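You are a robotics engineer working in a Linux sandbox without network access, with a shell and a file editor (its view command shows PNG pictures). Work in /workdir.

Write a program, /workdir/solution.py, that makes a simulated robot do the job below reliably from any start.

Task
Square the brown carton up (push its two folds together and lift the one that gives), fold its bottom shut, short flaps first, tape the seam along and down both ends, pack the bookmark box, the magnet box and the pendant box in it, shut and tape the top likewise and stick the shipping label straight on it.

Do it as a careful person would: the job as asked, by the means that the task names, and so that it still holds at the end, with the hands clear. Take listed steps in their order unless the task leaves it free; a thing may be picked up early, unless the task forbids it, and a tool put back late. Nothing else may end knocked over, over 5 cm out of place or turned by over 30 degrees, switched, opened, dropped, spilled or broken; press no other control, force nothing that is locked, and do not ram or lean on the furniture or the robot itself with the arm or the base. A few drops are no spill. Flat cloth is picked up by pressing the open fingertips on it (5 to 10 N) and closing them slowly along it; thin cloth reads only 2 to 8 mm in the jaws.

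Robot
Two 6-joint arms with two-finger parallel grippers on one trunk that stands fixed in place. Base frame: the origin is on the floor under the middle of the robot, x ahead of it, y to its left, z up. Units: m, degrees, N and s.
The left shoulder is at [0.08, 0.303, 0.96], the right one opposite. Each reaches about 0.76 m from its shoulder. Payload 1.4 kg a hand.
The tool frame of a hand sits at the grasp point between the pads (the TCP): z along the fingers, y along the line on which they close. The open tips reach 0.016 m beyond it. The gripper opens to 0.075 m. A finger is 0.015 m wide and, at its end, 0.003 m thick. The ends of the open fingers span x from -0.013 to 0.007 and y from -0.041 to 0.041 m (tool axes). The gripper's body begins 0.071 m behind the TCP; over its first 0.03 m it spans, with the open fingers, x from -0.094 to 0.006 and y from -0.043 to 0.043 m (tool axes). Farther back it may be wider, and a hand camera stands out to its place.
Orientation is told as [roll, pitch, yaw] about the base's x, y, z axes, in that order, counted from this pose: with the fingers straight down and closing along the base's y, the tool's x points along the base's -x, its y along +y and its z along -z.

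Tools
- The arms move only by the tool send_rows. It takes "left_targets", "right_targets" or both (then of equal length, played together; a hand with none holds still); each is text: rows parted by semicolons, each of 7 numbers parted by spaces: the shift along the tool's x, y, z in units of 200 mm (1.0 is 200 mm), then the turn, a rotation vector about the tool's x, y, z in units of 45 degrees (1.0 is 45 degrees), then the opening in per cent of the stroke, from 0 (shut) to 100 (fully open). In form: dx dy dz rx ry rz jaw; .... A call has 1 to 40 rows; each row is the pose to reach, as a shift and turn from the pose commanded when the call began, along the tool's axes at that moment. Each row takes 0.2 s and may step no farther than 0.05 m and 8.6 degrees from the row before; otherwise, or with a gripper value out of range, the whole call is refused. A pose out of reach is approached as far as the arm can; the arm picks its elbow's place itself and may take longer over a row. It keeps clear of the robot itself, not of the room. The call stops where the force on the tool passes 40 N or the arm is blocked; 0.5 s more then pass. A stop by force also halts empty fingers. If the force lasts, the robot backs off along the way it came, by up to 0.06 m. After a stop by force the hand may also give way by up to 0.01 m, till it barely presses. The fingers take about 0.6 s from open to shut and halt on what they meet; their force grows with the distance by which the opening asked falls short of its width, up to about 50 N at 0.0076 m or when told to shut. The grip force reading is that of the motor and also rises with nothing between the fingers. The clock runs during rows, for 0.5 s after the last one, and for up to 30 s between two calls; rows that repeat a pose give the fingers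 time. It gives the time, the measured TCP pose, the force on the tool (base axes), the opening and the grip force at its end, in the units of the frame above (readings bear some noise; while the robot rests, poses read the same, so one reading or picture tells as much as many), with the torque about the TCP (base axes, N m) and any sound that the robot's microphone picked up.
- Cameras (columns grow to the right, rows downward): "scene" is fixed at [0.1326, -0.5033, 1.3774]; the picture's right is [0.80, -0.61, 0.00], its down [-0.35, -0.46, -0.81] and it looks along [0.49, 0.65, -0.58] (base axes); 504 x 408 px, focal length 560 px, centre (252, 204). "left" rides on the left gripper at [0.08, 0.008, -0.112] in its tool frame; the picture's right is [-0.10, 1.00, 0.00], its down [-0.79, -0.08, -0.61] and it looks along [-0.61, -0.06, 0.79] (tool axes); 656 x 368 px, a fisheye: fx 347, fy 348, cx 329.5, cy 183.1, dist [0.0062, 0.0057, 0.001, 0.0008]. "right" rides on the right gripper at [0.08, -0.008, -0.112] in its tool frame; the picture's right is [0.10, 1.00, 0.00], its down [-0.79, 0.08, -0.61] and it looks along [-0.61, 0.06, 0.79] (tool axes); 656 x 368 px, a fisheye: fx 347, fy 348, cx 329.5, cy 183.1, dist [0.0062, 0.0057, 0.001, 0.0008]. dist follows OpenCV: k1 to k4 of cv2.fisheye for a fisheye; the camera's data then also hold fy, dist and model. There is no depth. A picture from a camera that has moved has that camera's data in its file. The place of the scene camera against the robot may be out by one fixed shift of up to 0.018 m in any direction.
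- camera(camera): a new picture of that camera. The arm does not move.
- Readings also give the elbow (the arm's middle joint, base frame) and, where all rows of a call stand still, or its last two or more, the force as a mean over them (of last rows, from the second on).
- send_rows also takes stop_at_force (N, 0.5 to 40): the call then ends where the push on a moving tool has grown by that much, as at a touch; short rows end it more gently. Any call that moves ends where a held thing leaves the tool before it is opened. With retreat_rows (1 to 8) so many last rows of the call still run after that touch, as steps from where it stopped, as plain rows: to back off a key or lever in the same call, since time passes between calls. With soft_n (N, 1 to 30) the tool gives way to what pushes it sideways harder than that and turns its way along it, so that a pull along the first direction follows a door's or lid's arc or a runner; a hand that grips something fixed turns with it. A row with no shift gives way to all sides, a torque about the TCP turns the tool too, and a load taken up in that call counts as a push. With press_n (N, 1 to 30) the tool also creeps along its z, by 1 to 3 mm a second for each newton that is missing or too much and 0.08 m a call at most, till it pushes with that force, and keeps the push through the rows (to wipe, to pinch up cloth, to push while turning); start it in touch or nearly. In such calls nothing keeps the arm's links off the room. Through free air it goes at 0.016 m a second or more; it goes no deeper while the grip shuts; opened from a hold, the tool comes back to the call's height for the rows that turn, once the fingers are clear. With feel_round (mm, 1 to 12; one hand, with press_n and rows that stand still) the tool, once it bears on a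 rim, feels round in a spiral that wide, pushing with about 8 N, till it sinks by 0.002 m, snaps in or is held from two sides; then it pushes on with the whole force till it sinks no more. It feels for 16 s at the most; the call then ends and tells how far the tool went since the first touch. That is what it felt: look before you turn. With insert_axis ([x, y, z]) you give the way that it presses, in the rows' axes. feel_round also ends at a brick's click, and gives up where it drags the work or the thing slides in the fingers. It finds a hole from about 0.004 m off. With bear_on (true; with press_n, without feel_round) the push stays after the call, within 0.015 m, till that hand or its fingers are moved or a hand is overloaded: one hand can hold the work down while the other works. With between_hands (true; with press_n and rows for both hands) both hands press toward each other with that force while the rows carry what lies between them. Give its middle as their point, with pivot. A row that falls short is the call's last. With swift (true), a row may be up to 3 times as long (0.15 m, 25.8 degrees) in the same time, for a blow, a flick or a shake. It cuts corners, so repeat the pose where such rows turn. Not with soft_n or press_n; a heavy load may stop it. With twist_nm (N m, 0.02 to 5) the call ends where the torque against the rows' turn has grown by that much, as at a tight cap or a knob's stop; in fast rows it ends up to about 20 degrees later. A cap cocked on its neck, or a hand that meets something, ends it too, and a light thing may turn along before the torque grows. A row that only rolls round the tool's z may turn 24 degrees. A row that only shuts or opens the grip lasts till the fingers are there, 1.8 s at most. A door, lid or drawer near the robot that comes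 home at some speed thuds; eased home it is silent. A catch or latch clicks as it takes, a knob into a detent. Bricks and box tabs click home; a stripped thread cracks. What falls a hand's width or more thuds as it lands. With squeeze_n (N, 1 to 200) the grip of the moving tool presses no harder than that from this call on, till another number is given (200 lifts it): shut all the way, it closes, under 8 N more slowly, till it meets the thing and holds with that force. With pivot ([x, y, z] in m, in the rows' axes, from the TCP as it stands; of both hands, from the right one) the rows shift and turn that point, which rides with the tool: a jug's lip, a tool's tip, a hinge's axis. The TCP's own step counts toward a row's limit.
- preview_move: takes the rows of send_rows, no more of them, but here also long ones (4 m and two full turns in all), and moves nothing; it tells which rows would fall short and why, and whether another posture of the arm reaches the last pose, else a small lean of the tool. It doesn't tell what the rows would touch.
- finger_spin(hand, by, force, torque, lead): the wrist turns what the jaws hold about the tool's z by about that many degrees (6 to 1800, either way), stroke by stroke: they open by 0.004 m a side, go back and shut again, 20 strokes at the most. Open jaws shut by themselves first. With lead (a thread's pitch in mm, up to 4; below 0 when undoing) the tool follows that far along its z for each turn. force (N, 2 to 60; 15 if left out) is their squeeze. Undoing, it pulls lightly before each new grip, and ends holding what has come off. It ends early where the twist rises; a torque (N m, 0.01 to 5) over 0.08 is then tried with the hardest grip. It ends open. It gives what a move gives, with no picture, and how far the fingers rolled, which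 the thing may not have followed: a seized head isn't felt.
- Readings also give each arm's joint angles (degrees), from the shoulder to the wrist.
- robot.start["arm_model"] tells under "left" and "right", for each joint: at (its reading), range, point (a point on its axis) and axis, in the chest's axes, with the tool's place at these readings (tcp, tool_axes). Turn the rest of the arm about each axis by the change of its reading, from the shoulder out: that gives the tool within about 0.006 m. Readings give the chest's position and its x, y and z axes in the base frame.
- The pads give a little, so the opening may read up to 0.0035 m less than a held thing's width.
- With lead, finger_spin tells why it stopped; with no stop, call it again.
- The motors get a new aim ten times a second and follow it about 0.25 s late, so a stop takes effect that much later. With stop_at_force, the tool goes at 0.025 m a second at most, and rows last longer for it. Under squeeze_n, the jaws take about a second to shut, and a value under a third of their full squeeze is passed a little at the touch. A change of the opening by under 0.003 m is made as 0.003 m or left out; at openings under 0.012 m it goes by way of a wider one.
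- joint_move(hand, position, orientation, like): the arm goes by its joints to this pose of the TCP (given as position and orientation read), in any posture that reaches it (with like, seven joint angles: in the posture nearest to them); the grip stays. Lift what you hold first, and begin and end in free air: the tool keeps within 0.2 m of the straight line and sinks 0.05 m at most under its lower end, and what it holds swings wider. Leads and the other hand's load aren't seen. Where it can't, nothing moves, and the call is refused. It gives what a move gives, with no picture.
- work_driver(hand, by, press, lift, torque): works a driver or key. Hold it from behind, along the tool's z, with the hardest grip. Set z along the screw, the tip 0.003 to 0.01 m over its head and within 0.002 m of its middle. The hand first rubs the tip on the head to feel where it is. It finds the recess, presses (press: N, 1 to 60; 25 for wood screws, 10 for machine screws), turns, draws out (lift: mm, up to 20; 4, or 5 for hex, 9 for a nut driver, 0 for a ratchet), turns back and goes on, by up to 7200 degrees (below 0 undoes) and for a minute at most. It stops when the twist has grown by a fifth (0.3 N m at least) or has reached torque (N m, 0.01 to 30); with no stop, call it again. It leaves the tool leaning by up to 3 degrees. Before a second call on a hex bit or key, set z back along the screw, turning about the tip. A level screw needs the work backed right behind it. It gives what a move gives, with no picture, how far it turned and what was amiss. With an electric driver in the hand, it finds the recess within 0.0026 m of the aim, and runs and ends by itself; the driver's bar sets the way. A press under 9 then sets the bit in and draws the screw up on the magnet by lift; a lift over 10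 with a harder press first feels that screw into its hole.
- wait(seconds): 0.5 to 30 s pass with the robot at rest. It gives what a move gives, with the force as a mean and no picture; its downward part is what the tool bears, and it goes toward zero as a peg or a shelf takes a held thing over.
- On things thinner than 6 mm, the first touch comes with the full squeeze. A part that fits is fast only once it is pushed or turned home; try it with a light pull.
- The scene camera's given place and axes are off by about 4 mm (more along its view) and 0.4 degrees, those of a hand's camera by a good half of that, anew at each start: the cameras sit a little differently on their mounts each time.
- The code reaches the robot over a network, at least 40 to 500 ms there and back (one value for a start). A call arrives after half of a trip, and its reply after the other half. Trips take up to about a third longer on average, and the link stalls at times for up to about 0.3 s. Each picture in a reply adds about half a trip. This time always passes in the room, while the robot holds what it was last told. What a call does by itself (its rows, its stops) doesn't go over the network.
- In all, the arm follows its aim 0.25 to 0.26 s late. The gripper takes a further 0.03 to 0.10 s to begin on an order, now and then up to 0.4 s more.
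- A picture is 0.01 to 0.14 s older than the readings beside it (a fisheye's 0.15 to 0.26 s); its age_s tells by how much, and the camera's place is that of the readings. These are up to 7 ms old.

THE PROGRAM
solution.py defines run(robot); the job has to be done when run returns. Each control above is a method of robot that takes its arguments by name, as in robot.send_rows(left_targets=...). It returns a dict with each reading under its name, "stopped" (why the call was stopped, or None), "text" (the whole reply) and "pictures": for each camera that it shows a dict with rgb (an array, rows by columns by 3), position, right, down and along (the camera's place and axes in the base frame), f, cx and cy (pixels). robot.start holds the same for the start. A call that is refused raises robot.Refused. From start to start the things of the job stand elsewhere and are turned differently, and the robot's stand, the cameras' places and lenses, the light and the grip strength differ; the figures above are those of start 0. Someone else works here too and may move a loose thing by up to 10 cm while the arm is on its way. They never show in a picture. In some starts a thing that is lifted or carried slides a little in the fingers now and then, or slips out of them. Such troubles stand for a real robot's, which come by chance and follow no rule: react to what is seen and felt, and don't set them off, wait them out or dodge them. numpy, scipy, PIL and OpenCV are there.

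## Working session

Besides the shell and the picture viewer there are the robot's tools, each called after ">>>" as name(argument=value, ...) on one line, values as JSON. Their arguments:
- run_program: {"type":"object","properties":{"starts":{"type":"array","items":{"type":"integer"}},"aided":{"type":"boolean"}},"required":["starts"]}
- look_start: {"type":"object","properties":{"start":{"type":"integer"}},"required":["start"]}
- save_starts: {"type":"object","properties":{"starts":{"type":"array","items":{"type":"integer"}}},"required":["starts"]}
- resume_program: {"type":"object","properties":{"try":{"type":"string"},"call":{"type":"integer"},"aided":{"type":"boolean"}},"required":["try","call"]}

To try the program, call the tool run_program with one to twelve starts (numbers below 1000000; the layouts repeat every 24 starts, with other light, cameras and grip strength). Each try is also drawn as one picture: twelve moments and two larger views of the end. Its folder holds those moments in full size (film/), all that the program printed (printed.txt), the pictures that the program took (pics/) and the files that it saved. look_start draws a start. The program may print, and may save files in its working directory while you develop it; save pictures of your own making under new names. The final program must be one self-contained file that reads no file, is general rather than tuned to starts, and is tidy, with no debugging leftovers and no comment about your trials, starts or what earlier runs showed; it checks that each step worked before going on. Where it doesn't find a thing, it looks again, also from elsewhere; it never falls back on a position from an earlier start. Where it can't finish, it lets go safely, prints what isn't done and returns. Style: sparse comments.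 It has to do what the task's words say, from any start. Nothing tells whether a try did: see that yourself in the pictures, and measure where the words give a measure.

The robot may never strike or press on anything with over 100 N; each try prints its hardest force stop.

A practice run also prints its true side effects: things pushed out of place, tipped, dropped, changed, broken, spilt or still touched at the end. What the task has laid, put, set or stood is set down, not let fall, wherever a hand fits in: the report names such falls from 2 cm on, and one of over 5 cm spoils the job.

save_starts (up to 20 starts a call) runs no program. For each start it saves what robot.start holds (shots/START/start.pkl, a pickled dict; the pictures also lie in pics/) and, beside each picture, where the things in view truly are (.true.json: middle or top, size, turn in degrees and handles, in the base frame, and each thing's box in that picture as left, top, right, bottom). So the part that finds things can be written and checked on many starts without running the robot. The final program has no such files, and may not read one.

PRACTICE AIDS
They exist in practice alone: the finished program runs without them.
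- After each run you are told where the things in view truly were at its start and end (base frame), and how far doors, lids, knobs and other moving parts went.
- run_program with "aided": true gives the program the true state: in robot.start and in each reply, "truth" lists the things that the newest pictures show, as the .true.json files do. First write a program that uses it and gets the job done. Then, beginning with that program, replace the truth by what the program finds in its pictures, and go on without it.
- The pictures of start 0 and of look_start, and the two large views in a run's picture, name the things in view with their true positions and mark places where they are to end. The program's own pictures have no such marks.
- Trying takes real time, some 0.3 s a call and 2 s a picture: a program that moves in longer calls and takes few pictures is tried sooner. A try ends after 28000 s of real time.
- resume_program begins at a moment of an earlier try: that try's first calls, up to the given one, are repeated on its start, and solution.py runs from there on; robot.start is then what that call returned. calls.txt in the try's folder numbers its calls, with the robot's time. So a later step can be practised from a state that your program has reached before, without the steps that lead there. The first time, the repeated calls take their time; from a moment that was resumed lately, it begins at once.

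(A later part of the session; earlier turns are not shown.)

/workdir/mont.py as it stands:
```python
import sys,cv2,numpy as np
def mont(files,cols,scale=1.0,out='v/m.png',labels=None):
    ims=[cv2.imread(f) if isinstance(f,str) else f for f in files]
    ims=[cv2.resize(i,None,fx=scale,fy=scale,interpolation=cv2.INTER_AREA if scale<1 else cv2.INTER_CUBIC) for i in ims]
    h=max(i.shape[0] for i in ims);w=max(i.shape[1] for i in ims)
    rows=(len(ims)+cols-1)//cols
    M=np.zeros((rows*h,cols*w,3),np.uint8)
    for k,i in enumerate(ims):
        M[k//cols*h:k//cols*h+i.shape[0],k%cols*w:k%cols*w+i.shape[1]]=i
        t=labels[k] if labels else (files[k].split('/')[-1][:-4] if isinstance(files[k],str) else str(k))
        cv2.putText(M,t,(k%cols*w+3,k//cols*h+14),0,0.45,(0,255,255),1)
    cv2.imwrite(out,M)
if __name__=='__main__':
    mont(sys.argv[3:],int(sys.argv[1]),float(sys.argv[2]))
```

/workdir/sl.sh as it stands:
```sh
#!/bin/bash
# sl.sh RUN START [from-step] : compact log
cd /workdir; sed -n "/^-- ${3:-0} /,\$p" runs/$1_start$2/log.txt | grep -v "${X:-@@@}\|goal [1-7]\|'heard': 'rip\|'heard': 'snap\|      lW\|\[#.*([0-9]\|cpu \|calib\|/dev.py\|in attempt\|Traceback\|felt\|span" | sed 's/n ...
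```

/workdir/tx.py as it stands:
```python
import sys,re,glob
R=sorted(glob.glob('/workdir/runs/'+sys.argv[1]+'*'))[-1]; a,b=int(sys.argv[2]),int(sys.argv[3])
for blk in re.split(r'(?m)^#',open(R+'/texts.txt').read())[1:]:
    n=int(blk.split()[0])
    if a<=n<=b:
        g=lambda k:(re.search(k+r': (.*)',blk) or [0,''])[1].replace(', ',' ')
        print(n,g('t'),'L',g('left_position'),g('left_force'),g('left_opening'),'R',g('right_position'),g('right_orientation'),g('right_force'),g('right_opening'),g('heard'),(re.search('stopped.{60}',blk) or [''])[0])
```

```bash
cd /workdir && cat src/m_job.py
```

```text
# ---------------------------------------------------------------- the carton

def both(function):
    return {h: function(h) for h in HANDS}


class Job(Gun):
    def choose_station(self):
        """The carton's place for folding, taping and packing."""
        fixed = self.blocks("carton", "gun", *BOXES)
        body = np.array([(x, y, 0.02, 0.001) for x in np.linspace(-HALF_L, HALF_L, 7) for y in np.linspace(-HALF_W, HALF_W, 5)])
        boxes = [lying(T, BOXES[name][1]) for name, T in self.boxes.items()]

        def score(C):
            deck, there = UPTURNED.height, placed(C, body)
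            rooms = [room(h, on_short_flap(C, h, deck, 160, 4), on_long_flap(C, h, deck, 0, off=0.015)) for h in HANDS]
            rooms += [room("left", astride(C, deck + 0.08)), room("right", *packing_way(C, "bookmark", -7))]
            gun = placed(rolling(C, -0.126, 0.05, 80), GUN_BALLS)
            need = min(min(rooms) * 0.002, self.on_table(there), beside(there, fixed) - 0.02, beside(gun, fixed), 0.02)
            return need + 0.3 * min(beside(there, boxes) - 0.03, 0) - 0.02 * norm(C[:2, 3] - (0.43, -0.13))

        spots = [flat_pose(x, y, yaw) for x in np.arange(0.42, 0.5, 0.01) for y in np.arange(-0.16, -0.065, 0.01) for yaw in (-89, -85)]
        self.station, value = first_good(spots, score, 1)
        if value < -0.03:
            raise Failed("there is no place to work on the carton")

    def slide_for(self, C):
        """The place within its flat outline where the raised carton is bent over."""
        blocks = self.blocks("carton")

        def score(D):
            return min(self.slack("left", [at_fold(D, "left", -0.11, 0.008, 35)], blocks),
                       self.slack("right", [on_ridge(D, a, 6) for a in (88, 134)], blocks),
                       beside(np.array([(*apply(D, (-0.2, y, 0.09)), 0.01) for y in (-0.12, 0, 0.12)]), blocks))

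        options = [C @ pose((s, 0, 0)) for s in np.arange(0.05, 0.111, 0.02)]
        return first_good(sorted(options, key=lambda D: gap(D, self.station)[0]), score, 0.015)[0]

    def make_room(self):
        for _ in range(3):
            self.choose_station()
            C, tube = self.carton, self.slide_for(self.carton) @ pose((0, -0.036, 0))
            keep_out = [Block(C @ pose((-0.135, 0.012, 0)), (0.032, 0.045, 0.1)), Block(C @ pose((0.295, 0.012, 0)), (0.04, 0.06, 0.1)),
                        Block(self.station, (HALF_L + 0.02, HALF_W + 0.025, 0.1))]
            keep_out += [Block(blend(tube, self.station, s), (HALF_L + 0.012, HALF_W + 0.015, 0.1)) for s in (0, 0.25, 0.5, 0.75)]
            self.rest("left")
            if self.gun_home is None:
                self.locate_gun(TURNING)
                self.gun_home = self.gun
            self.gun_turned = self.gun_spot(keep_out)
            self.turn_gun(self.gun_turned)
            self.clear_table(keep_out)
            if self.find_flat_again() < 0.02:
                return

    def find_flat_again(self):
        before, found = self.carton, []
        self.bulk, self.form = FLAT_BULK, None
        for h in HANDS:
            if apart(self.partner(h), arm_balls(h, at_fold(before, h, 0.075, 0.2), 0)) < 0.05:
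                self.rest(other(h))
            near = at_fold(self.carton, h, 0.075 + 0.15 * MIRROR[h], 0.12)
            found.append(self.seek(lambda views: find_flat(views[-1:]), "flat carton", h, apply(self.carton, FLAT_BULK[0]),
                                   distances=(0.28, 0.36), near=near))
        self.carton = blend(*found, 0.5)
        return gap(before, self.carton)[0]

    def feel_table(self, poses):
        """How far above or below these poses each hand meets the table: as measured, and as commanded."""
        rig, found = self.rig, {}
        rig.move(speed=0.06, **both(lambda h: up(poses[h], 0.012)))
        rig.move(speed=0.02, hold=1, **both(lambda h: up(poses[h], 0.008)))
        first = both(lambda h: (rig.at[h][2, 3] - rig.cmd[h][2, 3], rig.force(h)[2]))
        for height in np.arange(0.007, -0.014, -0.0012):
            todo = [h for h in HANDS if h not in found]
            if not todo:
                return found
            rig.move(hold=1, **{h: up(poses[h], height) for h in todo})
            for h in todo:
                lag, force = np.subtract((rig.at[h][2, 3] - rig.cmd[h][2, 3], rig.force(h)[2]), first[h])
                if lag > 0.0012 and force > 2 or force > 7:
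                    found[h] = (rig.at[h][2, 3] - poses[h][2, 3], height)
        raise Failed("the table is not felt")

    def raise_fold(self, hardest):
        """Push the folds together and lift the right one till the end walls stand; tells whether it gave."""
        rig, C = self.rig, self.carton
        beyond = {"left": FOLD_A - 0.011, "right": FOLD_B + 0.016}
        for h in HANDS:
            self.travel(h, at_fold(C, h, beyond[h], 0.05), jaw=0.0)
        felt = self.feel_table(both(lambda h: at_fold(C, h, beyond[h], 0)))
        print("   felt", felt)  # DEBUG
        C = C @ pose((-0.011, 0, 0))
        left_level, crease = felt["left"][1] + 0.001, felt["right"][0] + 0.0063
        asked = crease
        for along in (0.285, 0.283):
            rig.move(left=at_fold(C, "left", FOLD_A, left_level), right=at_fold(C, "right", along, asked), speed=0.03, hold=1)
            asked -= rig.at["right"][2, 3] - at_fold(C, "right", along, crease)[2, 3]

        def clamp(*stages, speed=0.03):
            paths = both(lambda h: [])
            for angle, force, *rest in stages:
                D, lifted = rest or (C, 0)
                along, height = 0.11 + 0.15 * cos(angle), 0.15 * (sin(angle) - sin(2))
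                push = unit(D[:3, 0] * (along + 0.11) + EZ * height) * force
                A, B = at_fold(D, "left", FOLD_A, left_level + lifted, 30 + lifted * 400), at_fold(D, "right", along, asked + height)
                paths["left"].append(pushing("left", A, (push * (1, 1, 0), apply(A, (0.007, 0, 0.016)))))
                paths["right"].append(pushing("right", B, (-push, apply(B, (0.007, 0, 0.016)))))
            stop = rig.move(speed=speed, hold=2, **paths)
            st(rig, str(stages[-1][:2])); rig.look("left"); print("      ", angles())  # DEBUG
            return stop, norm(apply(rig.at["left"], TIP) - apply(rig.at["right"], TIP))

        clamp((2, 0))
        stop, span = clamp((2, 7))
        for force in np.linspace(8, hardest, 5):
            stop = stop or clamp((8, force))[0]
        if not stop:
            stop, shorter = clamp((14, 17), (20, 12), (30, 9), (35, 7), speed=0.05)
            print("   span", span, shorter)  # DEBUG
        if stop or shorter > span - 0.008:
            clamp((8, 6), (2, 3), speed=0.05)
            rig.move(**both(lambda h: [at_fold(C, h, beyond[h] + 0.011, z) for z in (0.01, 0.05)]))
            return False
        D = self.slide_for(C)
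        clamp((50, 5), (60, 4), (70, 3), (80, 3), (86, 3), speed=0.06)
        clamp((86, 1.5, C, 0.012))
        clamp(*[(86, 2.5, blend(C, D, s), 0.012) for s in (0.5, 1)], speed=0.05)
        rig.move(right=[on_ridge(D, 88, 4), on_ridge(D, 97, 6)], speed=0.04, hold=2)
        rig.move(left=[at_fold(D, "left", -0.135, 0.04, 35), at_fold(D, "left", -0.17, 0.1, 35), at_fold(D, "left", -0.26, 0.16, 35)])
        self.set_carton(D, TUBE)
        return True

    def bend_over(self, seconds):
        """Bend the walls' creases well past square, so that they spring back to it."""
        rig, C = self.rig, self.carton
        rig.move(right=[on_ridge(C, a, 6) for a in (105, 115, 125, 134)], speed=0.05)
        rig.wait(seconds)
        rig.move(right=[on_ridge(C, a, 3) for a in (125, 115, 105)] + [on_ridge(C, 95, 0), up(on_ridge(C, 92, 0), 0.04)], speed=0.05)

    def square(self):
        for hardest in (26, 30, 33):
            if self.raise_fold(hardest):
                self.bend_over(20)
                self.measure("right", "left")
                if abs(self.shear) < 12:
                    return
                if self.shear < 80:
                    break
            self.find_flat_again()
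        raise Failed("the carton does not square up")

    def hinge(self, keys, force, weight):
        """Take the carton between two fingertips and lead them through keys of (frame, across, height, pitch)."""
        rig, (first, last) = self.rig, (keys[0], keys[-1])
        for h in HANDS:
            self.travel(h, on_end(first[0], h, *first[1:], off=0.025), jaw=0.0)
        rig.move(speed=0.04, hold=2, **both(lambda h: [on_end(first[0], h, *first[1:], off=0.002), on_end(first[0], h, *first[1:], force)]))
        stop = rig.move(speed=0.06, hold=2, **both(lambda h: [on_end(key[0], h, *key[1:], force, 0, weight) for key in keys[1:-1]]))
        rig.move(speed=0.03, hold=1, **both(lambda h: on_end(last[0], h, *last[1:], force / 3)))
        rig.move(speed=0.05, **both(lambda h: [on_end(last[0], h, *last[1:], off=off) for off in (0.003, 0.03)]))
        return stop

    def stand_up(self):
        """Lift the tube off-centre, so that it swings bottom up, and set it on its top flaps."""
        start, S = self.carton @ pose((0, -0.036, 0)), self.station
        keys = ((0, HALF_W, 30), (0, 0.13, 30), (0.1, 0.17, 30), (0.3, 0.195, 28), (0.5, 0.2, 25), (1, 0.19, 20), (1, 0.174, 20), (1, 0.168, 20))
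        self.hinge([(blend(start, S, s), 0, height, pitch) for s, height, pitch in keys], 5, 1.2)
        self.set_carton(S, TALL)
        self.settle()

    def settle(self):
        """Measure the carton, and carry it back to its station if it has left it."""
        for _ in range(3):
            found = self.measure(*HANDS)
            off = gap(self.carton, self.station)
            if off[0] < 0.02 and off[1] < 6:
                return found
            height, lift = (0.085, 0.0) if self.form in (OPEN, SHUT, AJAR[SHUT]) else (0.16, 0.01)
            keys = ((self.carton, 0), (self.carton, lift), (self.station, lift), (self.station, 0), (self.station, 0))
            self.hinge([(C, 0, height + z, 20) for C, z in keys], 7, 1.2 if lift else 0)
            self.carton = self.station
        raise Failed("the carton does not stay in its place")

    def fold_short_flaps(self, deck, seconds):
        """Both together, far past level, so that they spring back to it."""
        rig, C = self.rig, self.carton
        for h in HANDS:
            self.travel(h, on_short_flap(C, h, deck, 0, off=0.025), jaw=0.0)
        rig.move(speed=0.05, **both(lambda h: on_short_flap(C, h, deck, 0, off=0.003)))
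        way = [(a, 1.5) for a in range(15, 121, 15)] + [(135, 3), (150, 4), (160, 4)]
        rig.move(speed=0.04, hold=1, **both(lambda h: [on_short_flap(C, h, deck, *key) for key in way]))
        rig.wait(seconds)
        st(rig, "short"); rig.look("scene"); print("      ", angles())  # DEBUG
        rig.move(speed=0.05, **both(lambda h: [on_short_flap(C, h, deck, a) for a in range(150, 40, -15)]
                                    + [up(on_short_flap(C, h, deck, 45, off=0.02), 0.04)]))

    def fold_long_flaps(self, deck):
        """Both together, with no more force than it takes; tells whether they went down."""
        rig, C = self.rig, self.carton
        for h in ("right", "left"):
            self.travel(h, up(on_long_flap(C, h, deck, 0, off=0.015), 0.035), jaw=0.0)
        rig.move(speed=0.05, **both(lambda h: [on_long_flap(C, h, deck, 0, off=off) for off in (0.015, 0.002)]))
        marks = np.arange(-10, 105, 1.0)
        tips = both(lambda h: np.array([apply(on_long_flap(C, h, deck, a), TIP) for a in marks]))
        angle, force = 0.0, 3.0
        for _ in range(20):
            goal = min(angle + 10, 93)
            if rig.move(speed=0.05, hold=1, **both(lambda h: on_long_flap(C, h, deck, goal, force))):
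                break
            each = [marks[np.linalg.norm(tips[h] - apply(rig.at[h], TIP), axis=1).argmin()] for h in HANDS]
            angle = np.mean(each)
            rig.look("scene"); print(f"     goal {goal:.0f} F {force:.1f}", each, angles())  # DEBUG
            if min(each) > 84:
                break
            force = np.clip(force + 0.35 * (goal - angle - 2), 2, 11)
        if angle > 78:
            rig.wait(8)
        back = [a for a in (75, 60, 45, 30, 15) if 35 < a < angle] + [min(angle, 35)]
        rig.move(speed=0.06, **both(lambda h: [on_long_flap(C, h, deck, a) for a in back]
                                    + [up(on_long_flap(C, h, deck, back[-1], off=0.015), 0.04)]))
        return angle > 78

    def shut(self, form):
        for seconds in (20, 30, 30):
            self.fold_short_flaps(form.height, seconds)
            down = self.fold_long_flaps(form.height)
            self.set_carton(self.carton, AJAR[form])
            if down:
                self.settle()
                return
            self.bulk = ((0, 0, form.half[2] + 0.037), form.half + (0, 0, 0.037))
            self.measure(*HANDS)
        raise Failed("the flaps do not fold down")

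    def tape_lies(self, found, hand, line, side, need):
        """Whether tape covers a line on the carton; looks more closely if the pictures at hand don't show it."""
        if any(tape_share(view, C, *line) > need for view, C in found):
            return True
        points, views = apply(self.carton, chain(*line[:2], 6)), []
        for _ in range(2):
            views += self.view_from(hand, points.mean(0), (0.24, 0.32), (55, 90) if side[2] else (25, 50),
                                    avoid=views, show=points, side=side)
            if views and tape_share(views[-1], self.carton, *line) > need:
                return True
        return False

    def tails_lie(self, found):
        return all(self.tape_lies([(view, C)], view.name, tail_line(self.form, view.name), -inward(C, view.name), 0.6)
                   for view, C in found)

    def seam_lies(self, found, deck):
        return self.tape_lies(found, "right", ((-0.1, 0, deck), (0.1, 0, deck), EY), EZ, 0.85)

    def seal(self, form):
        deck = form.height
        for _ in range(3):
            if not self.tape(deck):
                self.set_carton(self.carton, AJAR[form])
                if not self.seam_lies(self.settle(), deck):
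                    continue
            self.set_carton(self.carton, form)
            found = self.settle()
            if self.seam_lies(found, deck) and self.tails_lie(found):
                return
        raise Failed("the tape does not stay on the seam")

    def turn_over(self):
        """Lift the carton off-centre twice: it swings onto its far side, and from there onto its bottom."""
        S = self.station
        for _ in range(5):
            C = self.carton
            if self.form is UPTURNED:
                self.hinge([(C, -0.055, 0.106, 30), (C, -0.05, 0.14, 30), (C, -0.04, 0.17, 30), (C, -0.03, 0.186, 27),
                            (S, 0.005, 0.186, 22), (S, 0.0165, 0.14, 20), (S, 0.0165, 0.129, 20)], 5, 1.2)
            else:
                self.hinge([(C, -0.009, 0.0725, 32), (C, -0.009, 0.1, 32), (C, -0.005, 0.125, 32), (C, 0, 0.145, 30),
                            (S, -0.012, 0.145, 18), (S, -0.006, 0.105, 18), (S, -0.006, 0.093, 18)], 5, 1.2)
            self.recognise()
            if self.form is OPEN:
                return self.settle()
            self.measure(*HANDS)
        raise Failed("the carton does not turn over")

    def recognise(self):
        """Tell from its outline and the tape's tails which way up the carton stands at its station."""
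        self.carton, self.bulk = self.station, ((0, 0, 0.09), (0.125, 0.13, 0.095))
        views = [self.view_carton(h, lambda views: views[-1]) for h in ("right", "left")]
        guesses = []
        for form in (UPTURNED, LYING, OPEN):
            fits = [find_carton(view, form, self.station) for view in views]
            merit = sum(share + tape_share(view, C, *tail_line(form, view.name)) for view, (C, _, share) in zip(views, fits))
            guesses.append((merit, blend(fits[0][0], fits[1][0], 0.5), form))
        print("   merits", [round(g[0], 2) for g in guesses]); report(self)  # DEBUG
        self.set_carton(*highest(guesses)[1:])

    def take_label(self):
        rig = self.rig
        for _ in range(3):
            blocks = self.blocks("label")
            options = [(twist, pitch, side) for twist in (0, -12, 12, -24, 24) for pitch in (30, 38) for side in (1, -1)]

            def score(option):
                H = self.label @ label_grasp(*option)
                return min(self.slack("left", [H, H @ pose((0, 0, -0.045))], blocks, 0.025),
                           room("left", self.labelling(option, -0.057, 0.013), self.labelling(option, -0.045, 0.11)) * 0.002)

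            option, value = first_good(options, score, 0.012)
            if value < 0.002:
                break
            old = self.label
            self.label = self.seek(lambda views: find_label(views, old[:3, 3]), "label", "left", apply(old, (0, 0, FEEDER_TOP)),
                                   distances=(0.2, 0.26), near=up(old @ label_grasp(*option), 0.06))
            if gap(old, self.label)[0] > 0.02:
                continue
            H, out = self.label @ label_grasp(*option), -self.label[:3, 0]
            self.travel("left", shifted(H, out * 0.047 + EZ * 0.013), jaw=0.025)
            rig.move(left=[shifted(H, out * 0.03), H], speed=0.04, hold=2)
            if rig.grip("left", 0, squeeze=200) < 0.0001:
                rig.grip("left", 0.025)
                rig.move(left=shifted(H, out * 0.047))
                continue
            rig.move(left=[shifted(H, out * 0.032 + EZ * 0.01), shifted(H, out * 0.06 + EZ * 0.058), shifted(H, out * 0.06 + EZ * 0.13)], speed=0.04)
            st(rig, "label", ["left"]); self.snapshot("left")  # DEBUG
            return option
        raise Failed("the label cannot be taken")

    def labelling(self, option, along, height):
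        """The left hand's pose with the label's near end at this place over the carton."""
        return self.carton @ pose((along, -0.029, SHUT.height + height), label_grasp(option[0], 20, option[2])[:3, :3])

    def stick_label(self):
        rig = self.rig
        self.rest("right")
        self.measure("left")
        option, C = self.take_label(), self.carton

        def dab(along, across, height, force=0.0):
            point = apply(C, (along, across - 0.029, SHUT.height + height))
            return pushing("right", tip_at(point, end_axes(C, "right", 25, 8)), (-EZ * force, point))

        self.travel("right", dab(0.14, 0, 0.07), jaw=0.0)
        self.load["left"] = np.array([(x, 0, z, 0.025) for x in (-0.02, 0.02) for z in (0.03, 0.07, 0.1)])
        self.travel("left", self.labelling(option, -0.045, 0.11))
        self.load["left"], rig.held["left"] = None, 0.0
        rig.move(left=[self.labelling(option, *key) for key in ((-0.043, 0.067), (-0.05, 0.042), (-0.057, 0.015))], speed=0.03, hold=2)
        rig.move(right=[dab(0.03, 0, 0.025), dab(0.03, 0, 0.003), dab(0.03, 0, 0, 5)], speed=0.05, hold=2)
        rig.grip("left", 0.008)
        rig.move(left=[self.labelling(option, -0.09, 0.022), self.labelling(option, -0.14, 0.07)], speed=0.04)
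        self.rest("left")
        way = [dab(0.03, 0, 0.01)]
        for along, across in ((0, 0), (-0.04, 0.02), (-0.04, -0.02), (0, -0.02), (0.042, -0.02), (0.042, 0.02), (0, 0.02)):
            way += [dab(along, across, 0.008), dab(along, across, 0, 6), dab(along, across, 0, 6), dab(along, across, 0.008)]
        rig.move(right=way + [dab(0.08, 0, 0.06)], speed=0.05)
        middle = apply(C, (0, -0.029, SHUT.height))
        self.seek(lambda views: white_at(views[-1], middle), "label on the carton", "right", middle, elevations=(65, 90))

    def recover(self):
        """Find the thing that has slipped from the fingers."""
        hand, name = self.carried[:2] if self.carried else ("left", "label")
        below = self.rig.at[hand][:3, 3] * (1, 1, 0) + EZ * TABLE
        self.load[hand], self.carried = None, None
        self.back_off()
        self.rest(other(hand))
        if name == "gun":
            self.gun = self.hunt(find_gun, "tape gun", below)
        elif name in BOXES and not (self.form is OPEN and self.lies_inside(name)):
            self.boxes[name] = self.hunt(lambda views: find_box(views, name), name + " box", below)

    def attempt(self, step):
        for _ in range(4):
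            try:
                return step()
            except Slipped:
                print("  SLIPPED", self.carried and self.carried[1], self.rig.at["right"][:3, 3])  # DEBUG
                self.recover()
        raise Failed("things keep slipping from the fingers")

    def let_go(self):
        self.back_off()
        if self.carried and self.carried[1] == "gun":
            self.put_gun(self.carried[2])
        elif self.carried:
            self.set_down(*self.carried)
        self.rest("right", "left")

    def steps(self):
        yield "finding the things", self.survey
        yield "making room", self.make_room
        yield "squaring the carton up", self.square
        yield "standing it bottom up", self.stand_up
        yield "shutting its bottom", lambda: self.shut(UPTURNED)
        yield "taping its bottom", lambda: self.seal(UPTURNED)
        yield "turning it over", self.turn_over
        for name in BOXES:
            yield f"packing the {name} box", lambda name=name: self.pack(name)
        yield "shutting its top", lambda: (self.settle(), self.shut(SHUT))
        yield "taping its top", lambda: self.seal(SHUT)
        yield "putting the tape gun back", lambda: self.turn_gun(self.gun_home)
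        yield "sticking the label on", self.stick_label
        yield "clearing the hands", lambda: self.rest("right", "left")


def run(robot):
    job = Job(robot)
    steps = list(job.steps())
    try:
        while steps:
            job.attempt(steps[0][1])
            steps.pop(0)
    except Exception as reason:
        print(f"Stopped: {reason}. Not done: {', '.join(name for name, _ in steps)}.")
        try:
            job.let_go()
        except Exception as reason:
            print(f"The hands are not clear: {reason}.")
```

```bash
cd /workdir && cat dev.py; cat t22.py; cat ed.py
```

```text
# development loader: everything in src/ in one namespace, plus logging against the truth
import glob, pickle, json, os, sys, time, atexit, traceback
os.environ['OMP_NUM_THREADS']=os.environ['OPENBLAS_NUM_THREADS']='1'
for _f in sorted(glob.glob('/workdir/src/*.py')):
    exec(compile(open(_f).read(), _f, 'exec'))
cv2.setNumThreads(1)
np.set_printoptions(precision=3, suppress=True, linewidth=170)
KNOWN={}
FORMS=[None,TUBE,TALL,UPTURNED,OPEN,SHUT,AJAR[UPTURNED],AJAR[SHUT],LYING]
def truth(reply):
    t = reply.get('truth') or []
    if isinstance(t, dict): t = t['things']
    d = {x['name'].replace('brown carton ', ''): x for x in t}
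    KNOWN.update(d); return d
def start_truth(n):
    T = {}
    for s in (n % 24, n % 24 + 24):
        for c in ('scene', 'left', 'right'):
            f = f'/workdir/shots/{s}/pics/000_{c}.true.json'
            if os.path.exists(f):
                for t in json.load(open(f))['things']: T[t['name'].replace('brown carton ', '')] = t
    return T
def angles(d=None):
    d=KNOWN if d is None else d
    return ' '.join(f"{''.join(w[0] if w!='back' else 'k' for w in k.split()[:-1])}{'W' if k.endswith('wall') else ''}={v['now']:.0f}" for k, v in sorted(d.items()) if k=='left wall' or 'flap' in k and abs(v['now'])>2)
def kframe(d=None):
    d=KNOWN if d is None else d
    l,r=vec(*d['left wall']['centre']),vec(*d['right wall']['centre'])
    u=unit(r-l); v=-unit(d['left wall']['axis']); v=unit(v-u*(u@v))
    return pose((l+r)/2,np.c_[u,v,np.cross(u,v)])
def err(T,t,per=360,dy=0):
    if T is None: return 'NONE'
    if t is None: return '(%.0f %.0f %.0f)'%(T[0,3]*1000,T[1,3]*1000,heading(T[:3,0]))
    return '%.0f %.0f %.1f'%(*(T[:2,3]-t['centre'][:2])*1000,wrap(heading(T[:3,0])-t['yaw']-dy,per))
def keep(v,name):
    pickle.dump(v.__dict__,open(name+'.pkl','wb')); cv2.imwrite(name+'.png',v.rgb[...,::-1])
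def load(f):
    v=View.__new__(View); v.__dict__=pickle.load(open(f,'rb')); return v
def ortho(v,T,xr,yr,res=0.0005,grid=0.02):
    xs=np.arange(xr[0],xr[1],res);ys=np.arange(yr[1],yr[0],-res)
    P=np.stack([*np.meshgrid(xs,ys),np.zeros((len(ys),len(xs)))],-1)
    uv=v.project(apply(T,P)).astype(np.float32)
    return cv2.remap(v.rgb[...,::-1],uv[...,0],uv[...,1],cv2.INTER_CUBIC).copy()
class Counted:
    # counts calls, keeps the truth and the replies' texts
    def __init__(self,robot,n0=0):
        self._r=robot; self.n=n0; self.start=robot.start; self.Refused=robot.Refused; self.txt=open('texts.txt','w'); truth(robot.start)
    def __getattr__(self,name):
        def call(**kw):
            self.n+=1
            r=getattr(self._r,name)(**kw); truth(r)
            odd={k:v for k,v in r.items() if not k.startswith(('left_','right_','chest')) and 'joints allow' not in k and k not in('t','stopped','text','pictures','truth','arm_model','stops so far') and v!='rip'}
            if r.get('stopped'): odd['stopped']=r['stopped']
            if name!='camera': self.txt.write(f'#{self.n} {name} '+r['text']+'\n'); self.txt.flush()
            if odd and name!='camera': print(f'   !#{self.n}',str(odd)[:200])
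            return r
        return call
def st(rig, tag='', hands=HANDS):
    s = f"[#{rig.robot.n} {rig.last['t']:.0f}s] {tag}"
    for h in hands:
        s += f" | {h[0]} p={rig.at[h][:3,3]} e={((rig.at[h][:3, 3] - rig.cmd[h][:3, 3]) * 1000).round(0)} F={rig.force(h)} o={rig.opening(h)*1000:.1f}"
    print(s)
def save(job,tag):
    r=job.rig.robot; job.rig.robot=None; job.rig.__dict__.pop('seen',None)
    pickle.dump((r.n,{k:(FORMS.index(v) if k=='form' else v) for k,v in job.__dict__.items() if k!='rig'},job.rig.__dict__,dict(KNOWN)),open(f'state_{tag}.pkl','wb')); job.rig.robot=r
    print(f'== {tag} done at call {r.n}, {job.rig.last["t"]:.0f} s')
def begin(robot,cls,resume=None):
    sys.stdout=open('log.txt','w',buffering=1)
    if not resume: return cls(Counted(robot))
    n,a,b,known=pickle.load(open(f'/workdir/runs/{resume[0]}/state_{resume[1]}.pkl','rb'))
    job=cls.__new__(cls); job.__dict__.update(a); job.rig=Rig.__new__(Rig); job.rig.__dict__.update(b); job.rig.robot=Counted(robot,n); KNOWN.update(known)
    if isinstance(job.form,int): job.form=FORMS[job.form]
    return job
def report(job):
    s='   '
    K=KNOWN
    if job.carton is not None and job.form is None: s+='flat '+err(job.carton,K.get('brown carton'))
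    elif job.carton is not None:
        try:
            T=kframe(); d=apply(inv(job.carton),T[:3,3])*1000
            s+='carton true-in-frame %s yaw %.1f z-axis %s'%(d.round(0),wrap(heading(T[:3,0])-heading(job.carton[:3,0]),180),T[:3,2].round(2))
        except Exception as e: s+=repr(e)
    s+=' '+angles()+' | '+' '.join(k[0]+' '+err(T,K.get(k+' box'),90)+' |' for k,T in job.boxes.items())+' gun '+err(job.gun,K.get('red tape gun'))
    print(s)
def devrun(robot,resume=None,upto=99,before=None):
    job=begin(robot,Job,resume); job.report=None; del job.report
    first=0 if not resume else int(resume[1])+1
    try:
        if before: before(job)
        for i,(name,step) in enumerate(job.steps()):
            if first<=i<=upto:
                t=time.process_time(); print('--',i,name,time.strftime('%H:%M:%S'))
                job.attempt(step); job.rig.look('scene'); report(job); print('   cpu %.0f'%(time.process_time()-t)); save(job,str(i))
    except Exception:
        print('\n'.join(l for l in traceback.format_exc().splitlines() if l.startswith('  File') or not l.startswith(' '))[-700:]); st(job.rig,'END'); job.rig.look('scene'); report(job)
    return job
def picview(png,cast=None):
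    d=json.load(open(png[:-4]+'.json')); d['rgb']=cv2.imread(png)[...,::-1]
    return View(d,cast)
def runviews(run,rig):
    # (name, view) for every picture of a run, posed as the rig would
    import re
    R=sorted(glob.glob('/workdir/runs/'+run+'*'))[-1]; reads=[]
    for blk in re.split(r'(?m)^#',open(R+'/texts.txt').read())[1:]:
        g=lambda k:eval(re.search(k+r': (.*)',blk)[1])
        reads.append({h:(pose(g(h+'_position'),from_rpy(g(h+'_orientation'))),g(h+'_opening')) for h in HANDS})
    for f in sorted(glob.glob(R+'/pics/*.png'),key=lambda f:int(os.path.basename(f).split('_')[0])):
        cam=f[:-4].split('_')[-1]
        if cam=='scene': continue
        d=json.load(open(f[:-4]+'.json')); d['rgb']=cv2.imread(f)[...,::-1]
        r=min(reads,key=lambda r:norm(apply(r[cam][0],(0.08,-0.008*MIRROR[cam],-0.112))-d['position']))
        for h in HANDS: rig.read[h]=r[h][0]; rig.at[h]=rig.corrected(h,r[h][0]); rig.last[h+'_opening']=r[h][1]
        yield os.path.basename(f)[:-4],rig.look(cam,d)
def loadjob(run,tag):
    n,a,b,known=pickle.load(open(sorted(glob.glob('/workdir/runs/'+run+'*'))[-1]+f'/state_{tag}.pkl','rb'))
    job=Job.__new__(Job); job.__dict__.update(a); job.rig=Rig.__new__(Rig); job.rig.__dict__.update(b); KNOWN.update(known)
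    if isinstance(job.form,int): job.form=FORMS[job.form]
    return job
def overlay(v,P,name):
    im=v.rgb[...,::-1].copy(); im[v.hidden>0.5]//=2
    for u in v.project(P): cv2.circle(im,(int(round(u[0]*16)),int(round(u[1]*16))),12,(0,255,0),-1,shift=4)
    cv2.imwrite(name,im)
def surveyed(run,start):
    # calibrate offline on the survey pictures of a run
    class R: pass
    r=R(); r.start=pickle.load(open(f'/workdir/shots/{start%24}/start.pkl','rb')); rig=Rig(r)
    named=list(runviews(f'{run}_start{start}',rig))[:26]; views=[v for _,v in named]
    T,ok=adjust(rig,views[:22],spot_flat(views[:3]))
    for v in views: rig.repose(v)
    return rig,named,T
# offline layout planning with a fake robot
from dev import *
from multiprocessing import Pool
import sys
R=pickle.load(open('layouts.pkl','rb'))
class Fake(Job):
    def __init__(s,n):
        L=R[n]; s.boxes=dict(L['boxes']); s.label=L['label']; s.carton=L['carton']; s.edge=L['edge']; s.wall,s.back=0.41,0.39; s.bulk=FLAT_BULK; s.log=[]
        s.gun=L['gun'] if L['gun'] is not None else flat_pose(s.edge[0,3]+0.24,min(-0.4,apply(s.carton,(0.26,0,0))[1]-0.12),0); s.gun_turned=s.gun_home=None; s.widen()
    def rest(s,*a): pass
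    def locate_gun(s,g): pass
    def take_gun(s,g): s.log.append('g%d'%[i for i,x in enumerate(GUN_GRASPS) if x is g][0]); return True
    def put_gun(s,G): s.gun=G; s.log.append('gun'+err(G,None))
    def shift(s,name,plan): s.boxes[name]=plan[2]; s.log.append(f'{name[0]}:{plan[0][0]}{plan[1][1]}'+err(plan[2],None))
    def pick(s,name,h,g): s.boxes.pop(name); s.log.append(f'{name[0].upper()}{g[1]}'); return True
    def find_flat_again(s): return 0
def job(n):
    j=Fake(n); t=time.time()
    try:
        j.make_room(); j.log.append('|'); j.set_carton(j.station,OPEN)
        j.log.append(str(j.can_grasp(j.gun,WORKING)))
        for k in BOXES: j.fetch(k)
        j.set_carton(j.station,SHUT); j.turn_gun(j.gun_home)
    except Failed as e: j.log.append('FAIL '+str(e))
    return f'{n:2d} {time.time()-t:3.0f}s S{err(getattr(j,"station",None),None)} '+' '.join(j.log)
with Pool(2) as p:
    for s in p.imap(job,[int(a) for a in sys.argv[1:]] or range(24)): print(s,flush=True)
def sub(f,a,b):
    s=open('/workdir/src/'+f).read(); assert s.count(a)==1,(f,a,s.count(a)); open('/workdir/src/'+f,'w').write(s.replace(a,b))
def cut(f,a,b,new):
    s=open('/workdir/src/'+f).read(); i=s.index(a); j=s.index(b,i) if b else len(s); open('/workdir/src/'+f,'w').write(s[:i]+new+s[j:])
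```

```bash
cd /workdir && T=60 ./sl.sh 063 12 7; ls runs/063_start12/pics | awk -F_ '$1>295' | tr '\n' ' '; ls runs/063_start12 runs/063_start12/film
```

```text
-- 7 packing the bookmark box 10:20:20
 fit right [-2.2 0.3 0.1 0. -5.7] 0.78
 box bookmark 1 0.59 [4.5 1.5 0. ] 0.98
 !#288 {'the right forearm leant on something, up to 18 N': ''}
[#288 571s] seat | r p=[ 0.449 -0.128 0.785] e=[30. 17. 5.] F=[-0.8 -1.5 5. ] o=44.1
 !#290 {'the right forearm leant on something, up to 19 N': ''}
 !#291 {'the right forearm leant on something, up to 19 N': ''}
 inside bookmark 0.50
 carton true-in-frame [-3. 9. 52.] yaw 1.3 z-axis [-1. 0.01 0. ] kb=90 fb=90 lb=90 lW=87 rb=90 gun -14 -1 -1.0
== 7 done at call 295, 580 s
-- 8 packing the magnet box 10:21:25
 fit right [-3.3 3.6 0.4 0. -8.3] 0.88
 box magnet 1 0.47 [4.5 0. 4. ] 0.91
 box magnet 1 0.34 [1.5 0. 3. ] 1.00
 !#320 {'stopped in row 21 (right hand)': "the force on the tool changed by as much as was asked; the commanded pose now lies on the row's line, as far along as the tool 
[#320 642s] seat | r p=[ 0.482 -0.143 0.8 ] e=[0. 0. 0.] F=[-0.4 -0.8 1.7] o=52.1
 inside magnet 0.80
 carton true-in-frame [ 0. 6. 52.] yaw 0.9 z-axis [-1. 0.01 0. ] kb=90 fb=90 lb=90 lW=87 rb=90 gun -14 -1 -1.0
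== 8 done at call 327, 651 s
-- 9 packing the pendant box 10:23:20
 fit right [ 5.1 -1.2 -0.1 0. -5.3] 0.70
 box pendant 1 0.40 [ 7.5 -1.5 2. ] 1.00
 box pendant 1 0.32 [ -3. -6. -14.] 0.98
 box pendant 1 0.22 [ 0. -36. 0.] 0.00
 box pendant 1 0.44 [ 9. -12. 7.] 1.00
 box pendant 1 0.22 [ 0. -36. 0.] 0.00
 box pendant 1 0.43 [ 9. -12. 4.] 1.00
 box pendant 1 0.32 [1.5 0. 0. ] 0.96
 !#375 {'stopped in row 7 (left hand)': "the force on the tool changed by as much as was asked; the commanded pose now lies on the row's line, as far along as the tool go
 box pendant 1 0.31 [0. 1.5 7. ] 0.96
 !#383 {'stopped in row 7 (left hand)': "the force on the tool changed by as much as was asked; the commanded pose now lies on the row's line, as far along as the tool go
 box pendant 1 0.31 [-1.5 0. 6. ] 0.97
 !#391 {'stopped in row 7 (left hand)': "the force on the tool changed by as much as was asked; the commanded pose now lies on the row's line, as far along as the tool go
 box pendant 1 0.31 [-1.5 0. 6. ] 0.96
 !#399 {'stopped in row 7 (left hand)': "the force on the tool changed by as much as was asked; the commanded pose now lies on the row's line, as far along as the tool go
 File "/workdir/src/m_job.py", line 395, in <lambda>
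 File "/workdir/src/k_boxes.py", line 155, in pack
 File "/workdir/src/k_boxes.py", line 138, in fetch
dev.Failed: the pendant box cannot be taken
[#401 785s] END | l p=[0.439 0.321 0.826] e=[-1. 2. -4.] F=[ 0.6 -0.4 -0.8] o=74.5 | r p=[ 0.366 -0.278 1.034] e=[0. 0. 0.] F=[0.2 0.3 0.5] o=0.0
 carton true-in-frame [-5. 7. 52.] yaw 1.0 z-axis [-1. 0.01 0. ] kb=90 fb=90 lb=90 lW=87 rb=90 gun -14 -1 -1.0
298_right.json 298_right.png 301_left.json 301_left.png 305_left.json 305_left.png 308_right.json 308_right.png 309_scene.json 309_scene.png 313_right.json 313_right.png 316_right.json 316_right.png 324_right.json 324_right.png 329_right.json 329_right.png 330_scene.json 330_scene.png 333_right.json 333_right.png 337_left.json 337_left.png 350_right.json 350_right.png 357_right.json 357_right.png 363_right.json 363_right.png 364_scene.json 364_scene.png 368_right.json 368_right.png 372_left.json 372_left.png 380_left.json 380_left.png 389_left.json 389_left.png 392_left.json 392_left.png 401_left.json 401_left.png 404_left.json 404_left.png 412_left.json 412_left.png 420_left.json 420_left.png 429_left.json 429_left.png 437_left.json 437_left.png 442_scene.json 442_scene.png runs/063_start12:
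calls.txt
film
film.png
log.txt
pics
printed.txt
solution.py
state_0.pkl
state_1.pkl
state_2.pkl
state_3.pkl
state_4.pkl
state_5.pkl
state_6.pkl
state_7.pkl
state_8.pkl
texts.txt

runs/063_start12/film:
00_0s.png
01_51s.png
02_121s.png
03_191s.png
04_295s.png
05_348s.png
06_355s.png
07_427s.png
08_501s.png
09_581s.png
10_686s.png
11_785s.png
```

```bash
cd /workdir && P=runs/063_start12/pics; python3 mont.py 2 1 $P/324_right.png $P/329_right.png $P/357_right.png $P/363_right.png $P/330_scene.png $P/364_scene.png; python3 tx.py 063_start12 284 292; grep -n "forearm" runs/063_start12/texts.txt | head
```

```text
284 548.8 L [0.3753 0.2863 1.0337] [1.0 0.0 -0.9] 0.0 R [0.3462 -0.3615 0.7653] [1.4 5.4 -88.9] [-0.3 0.0 0.5] 0.0691  
285 552.6 L [0.3753 0.2863 1.0337] [1.1 0.0 -0.3] 0.0 R [0.3468 -0.3626 0.7641] [1.5 5.4 -89.1] [0.0 -0.3 0.9] 0.0441  
286 554.3 L [0.3753 0.2863 1.0337] [1.0 0.7 0.1] 0.0 R [0.345 -0.3615 0.8034] [1.4 5.5 -89.1] [0.3 0.0 -1.2] 0.0441  
287 561.4 L [0.3753 0.2863 1.0337] [1.5 -0.6 -1.2] 0.0 R [0.4601 -0.1456 0.9826] [-20.8 5.6 85.9] [-2.9 -1.6 -1.8] 0.0441  
288 570.8 L [0.3753 0.2863 1.0337] [0.8 -0.9 -0.3] 0.0 R [0.4572 -0.1159 0.7876] [4.0 2.4 89.3] [-0.8 -1.5 5.0] 0.0441  
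290 572.4 L [0.3753 0.2863 1.0337] [-0.2 0.4 -0.6] 0.0 R [0.4574 -0.1163 0.7872] [3.8 2.3 89.4] [1.0 0.3 4.7] 0.0523  
291 576.7 L [0.3753 0.2863 1.0337] [0.6 1.5 -0.5] 0.0 R [0.4606 -0.1461 0.9785] [-20.5 6.1 86.2] [1.8 -0.1 0.1] 0.0523  
292 579.2 L [0.3753 0.2863 1.0337] [1.3 0.1 -0.7] 0.0 R [0.5102 -0.1544 1.0235] [-36.8 9.1 73.8] [0.4 0.8 0.5] 0.0313  
4370:the right forearm leant on something, up to 18 N
4393:the right forearm leant on something, up to 19 N
4414:the right forearm leant on something, up to 19 N
```

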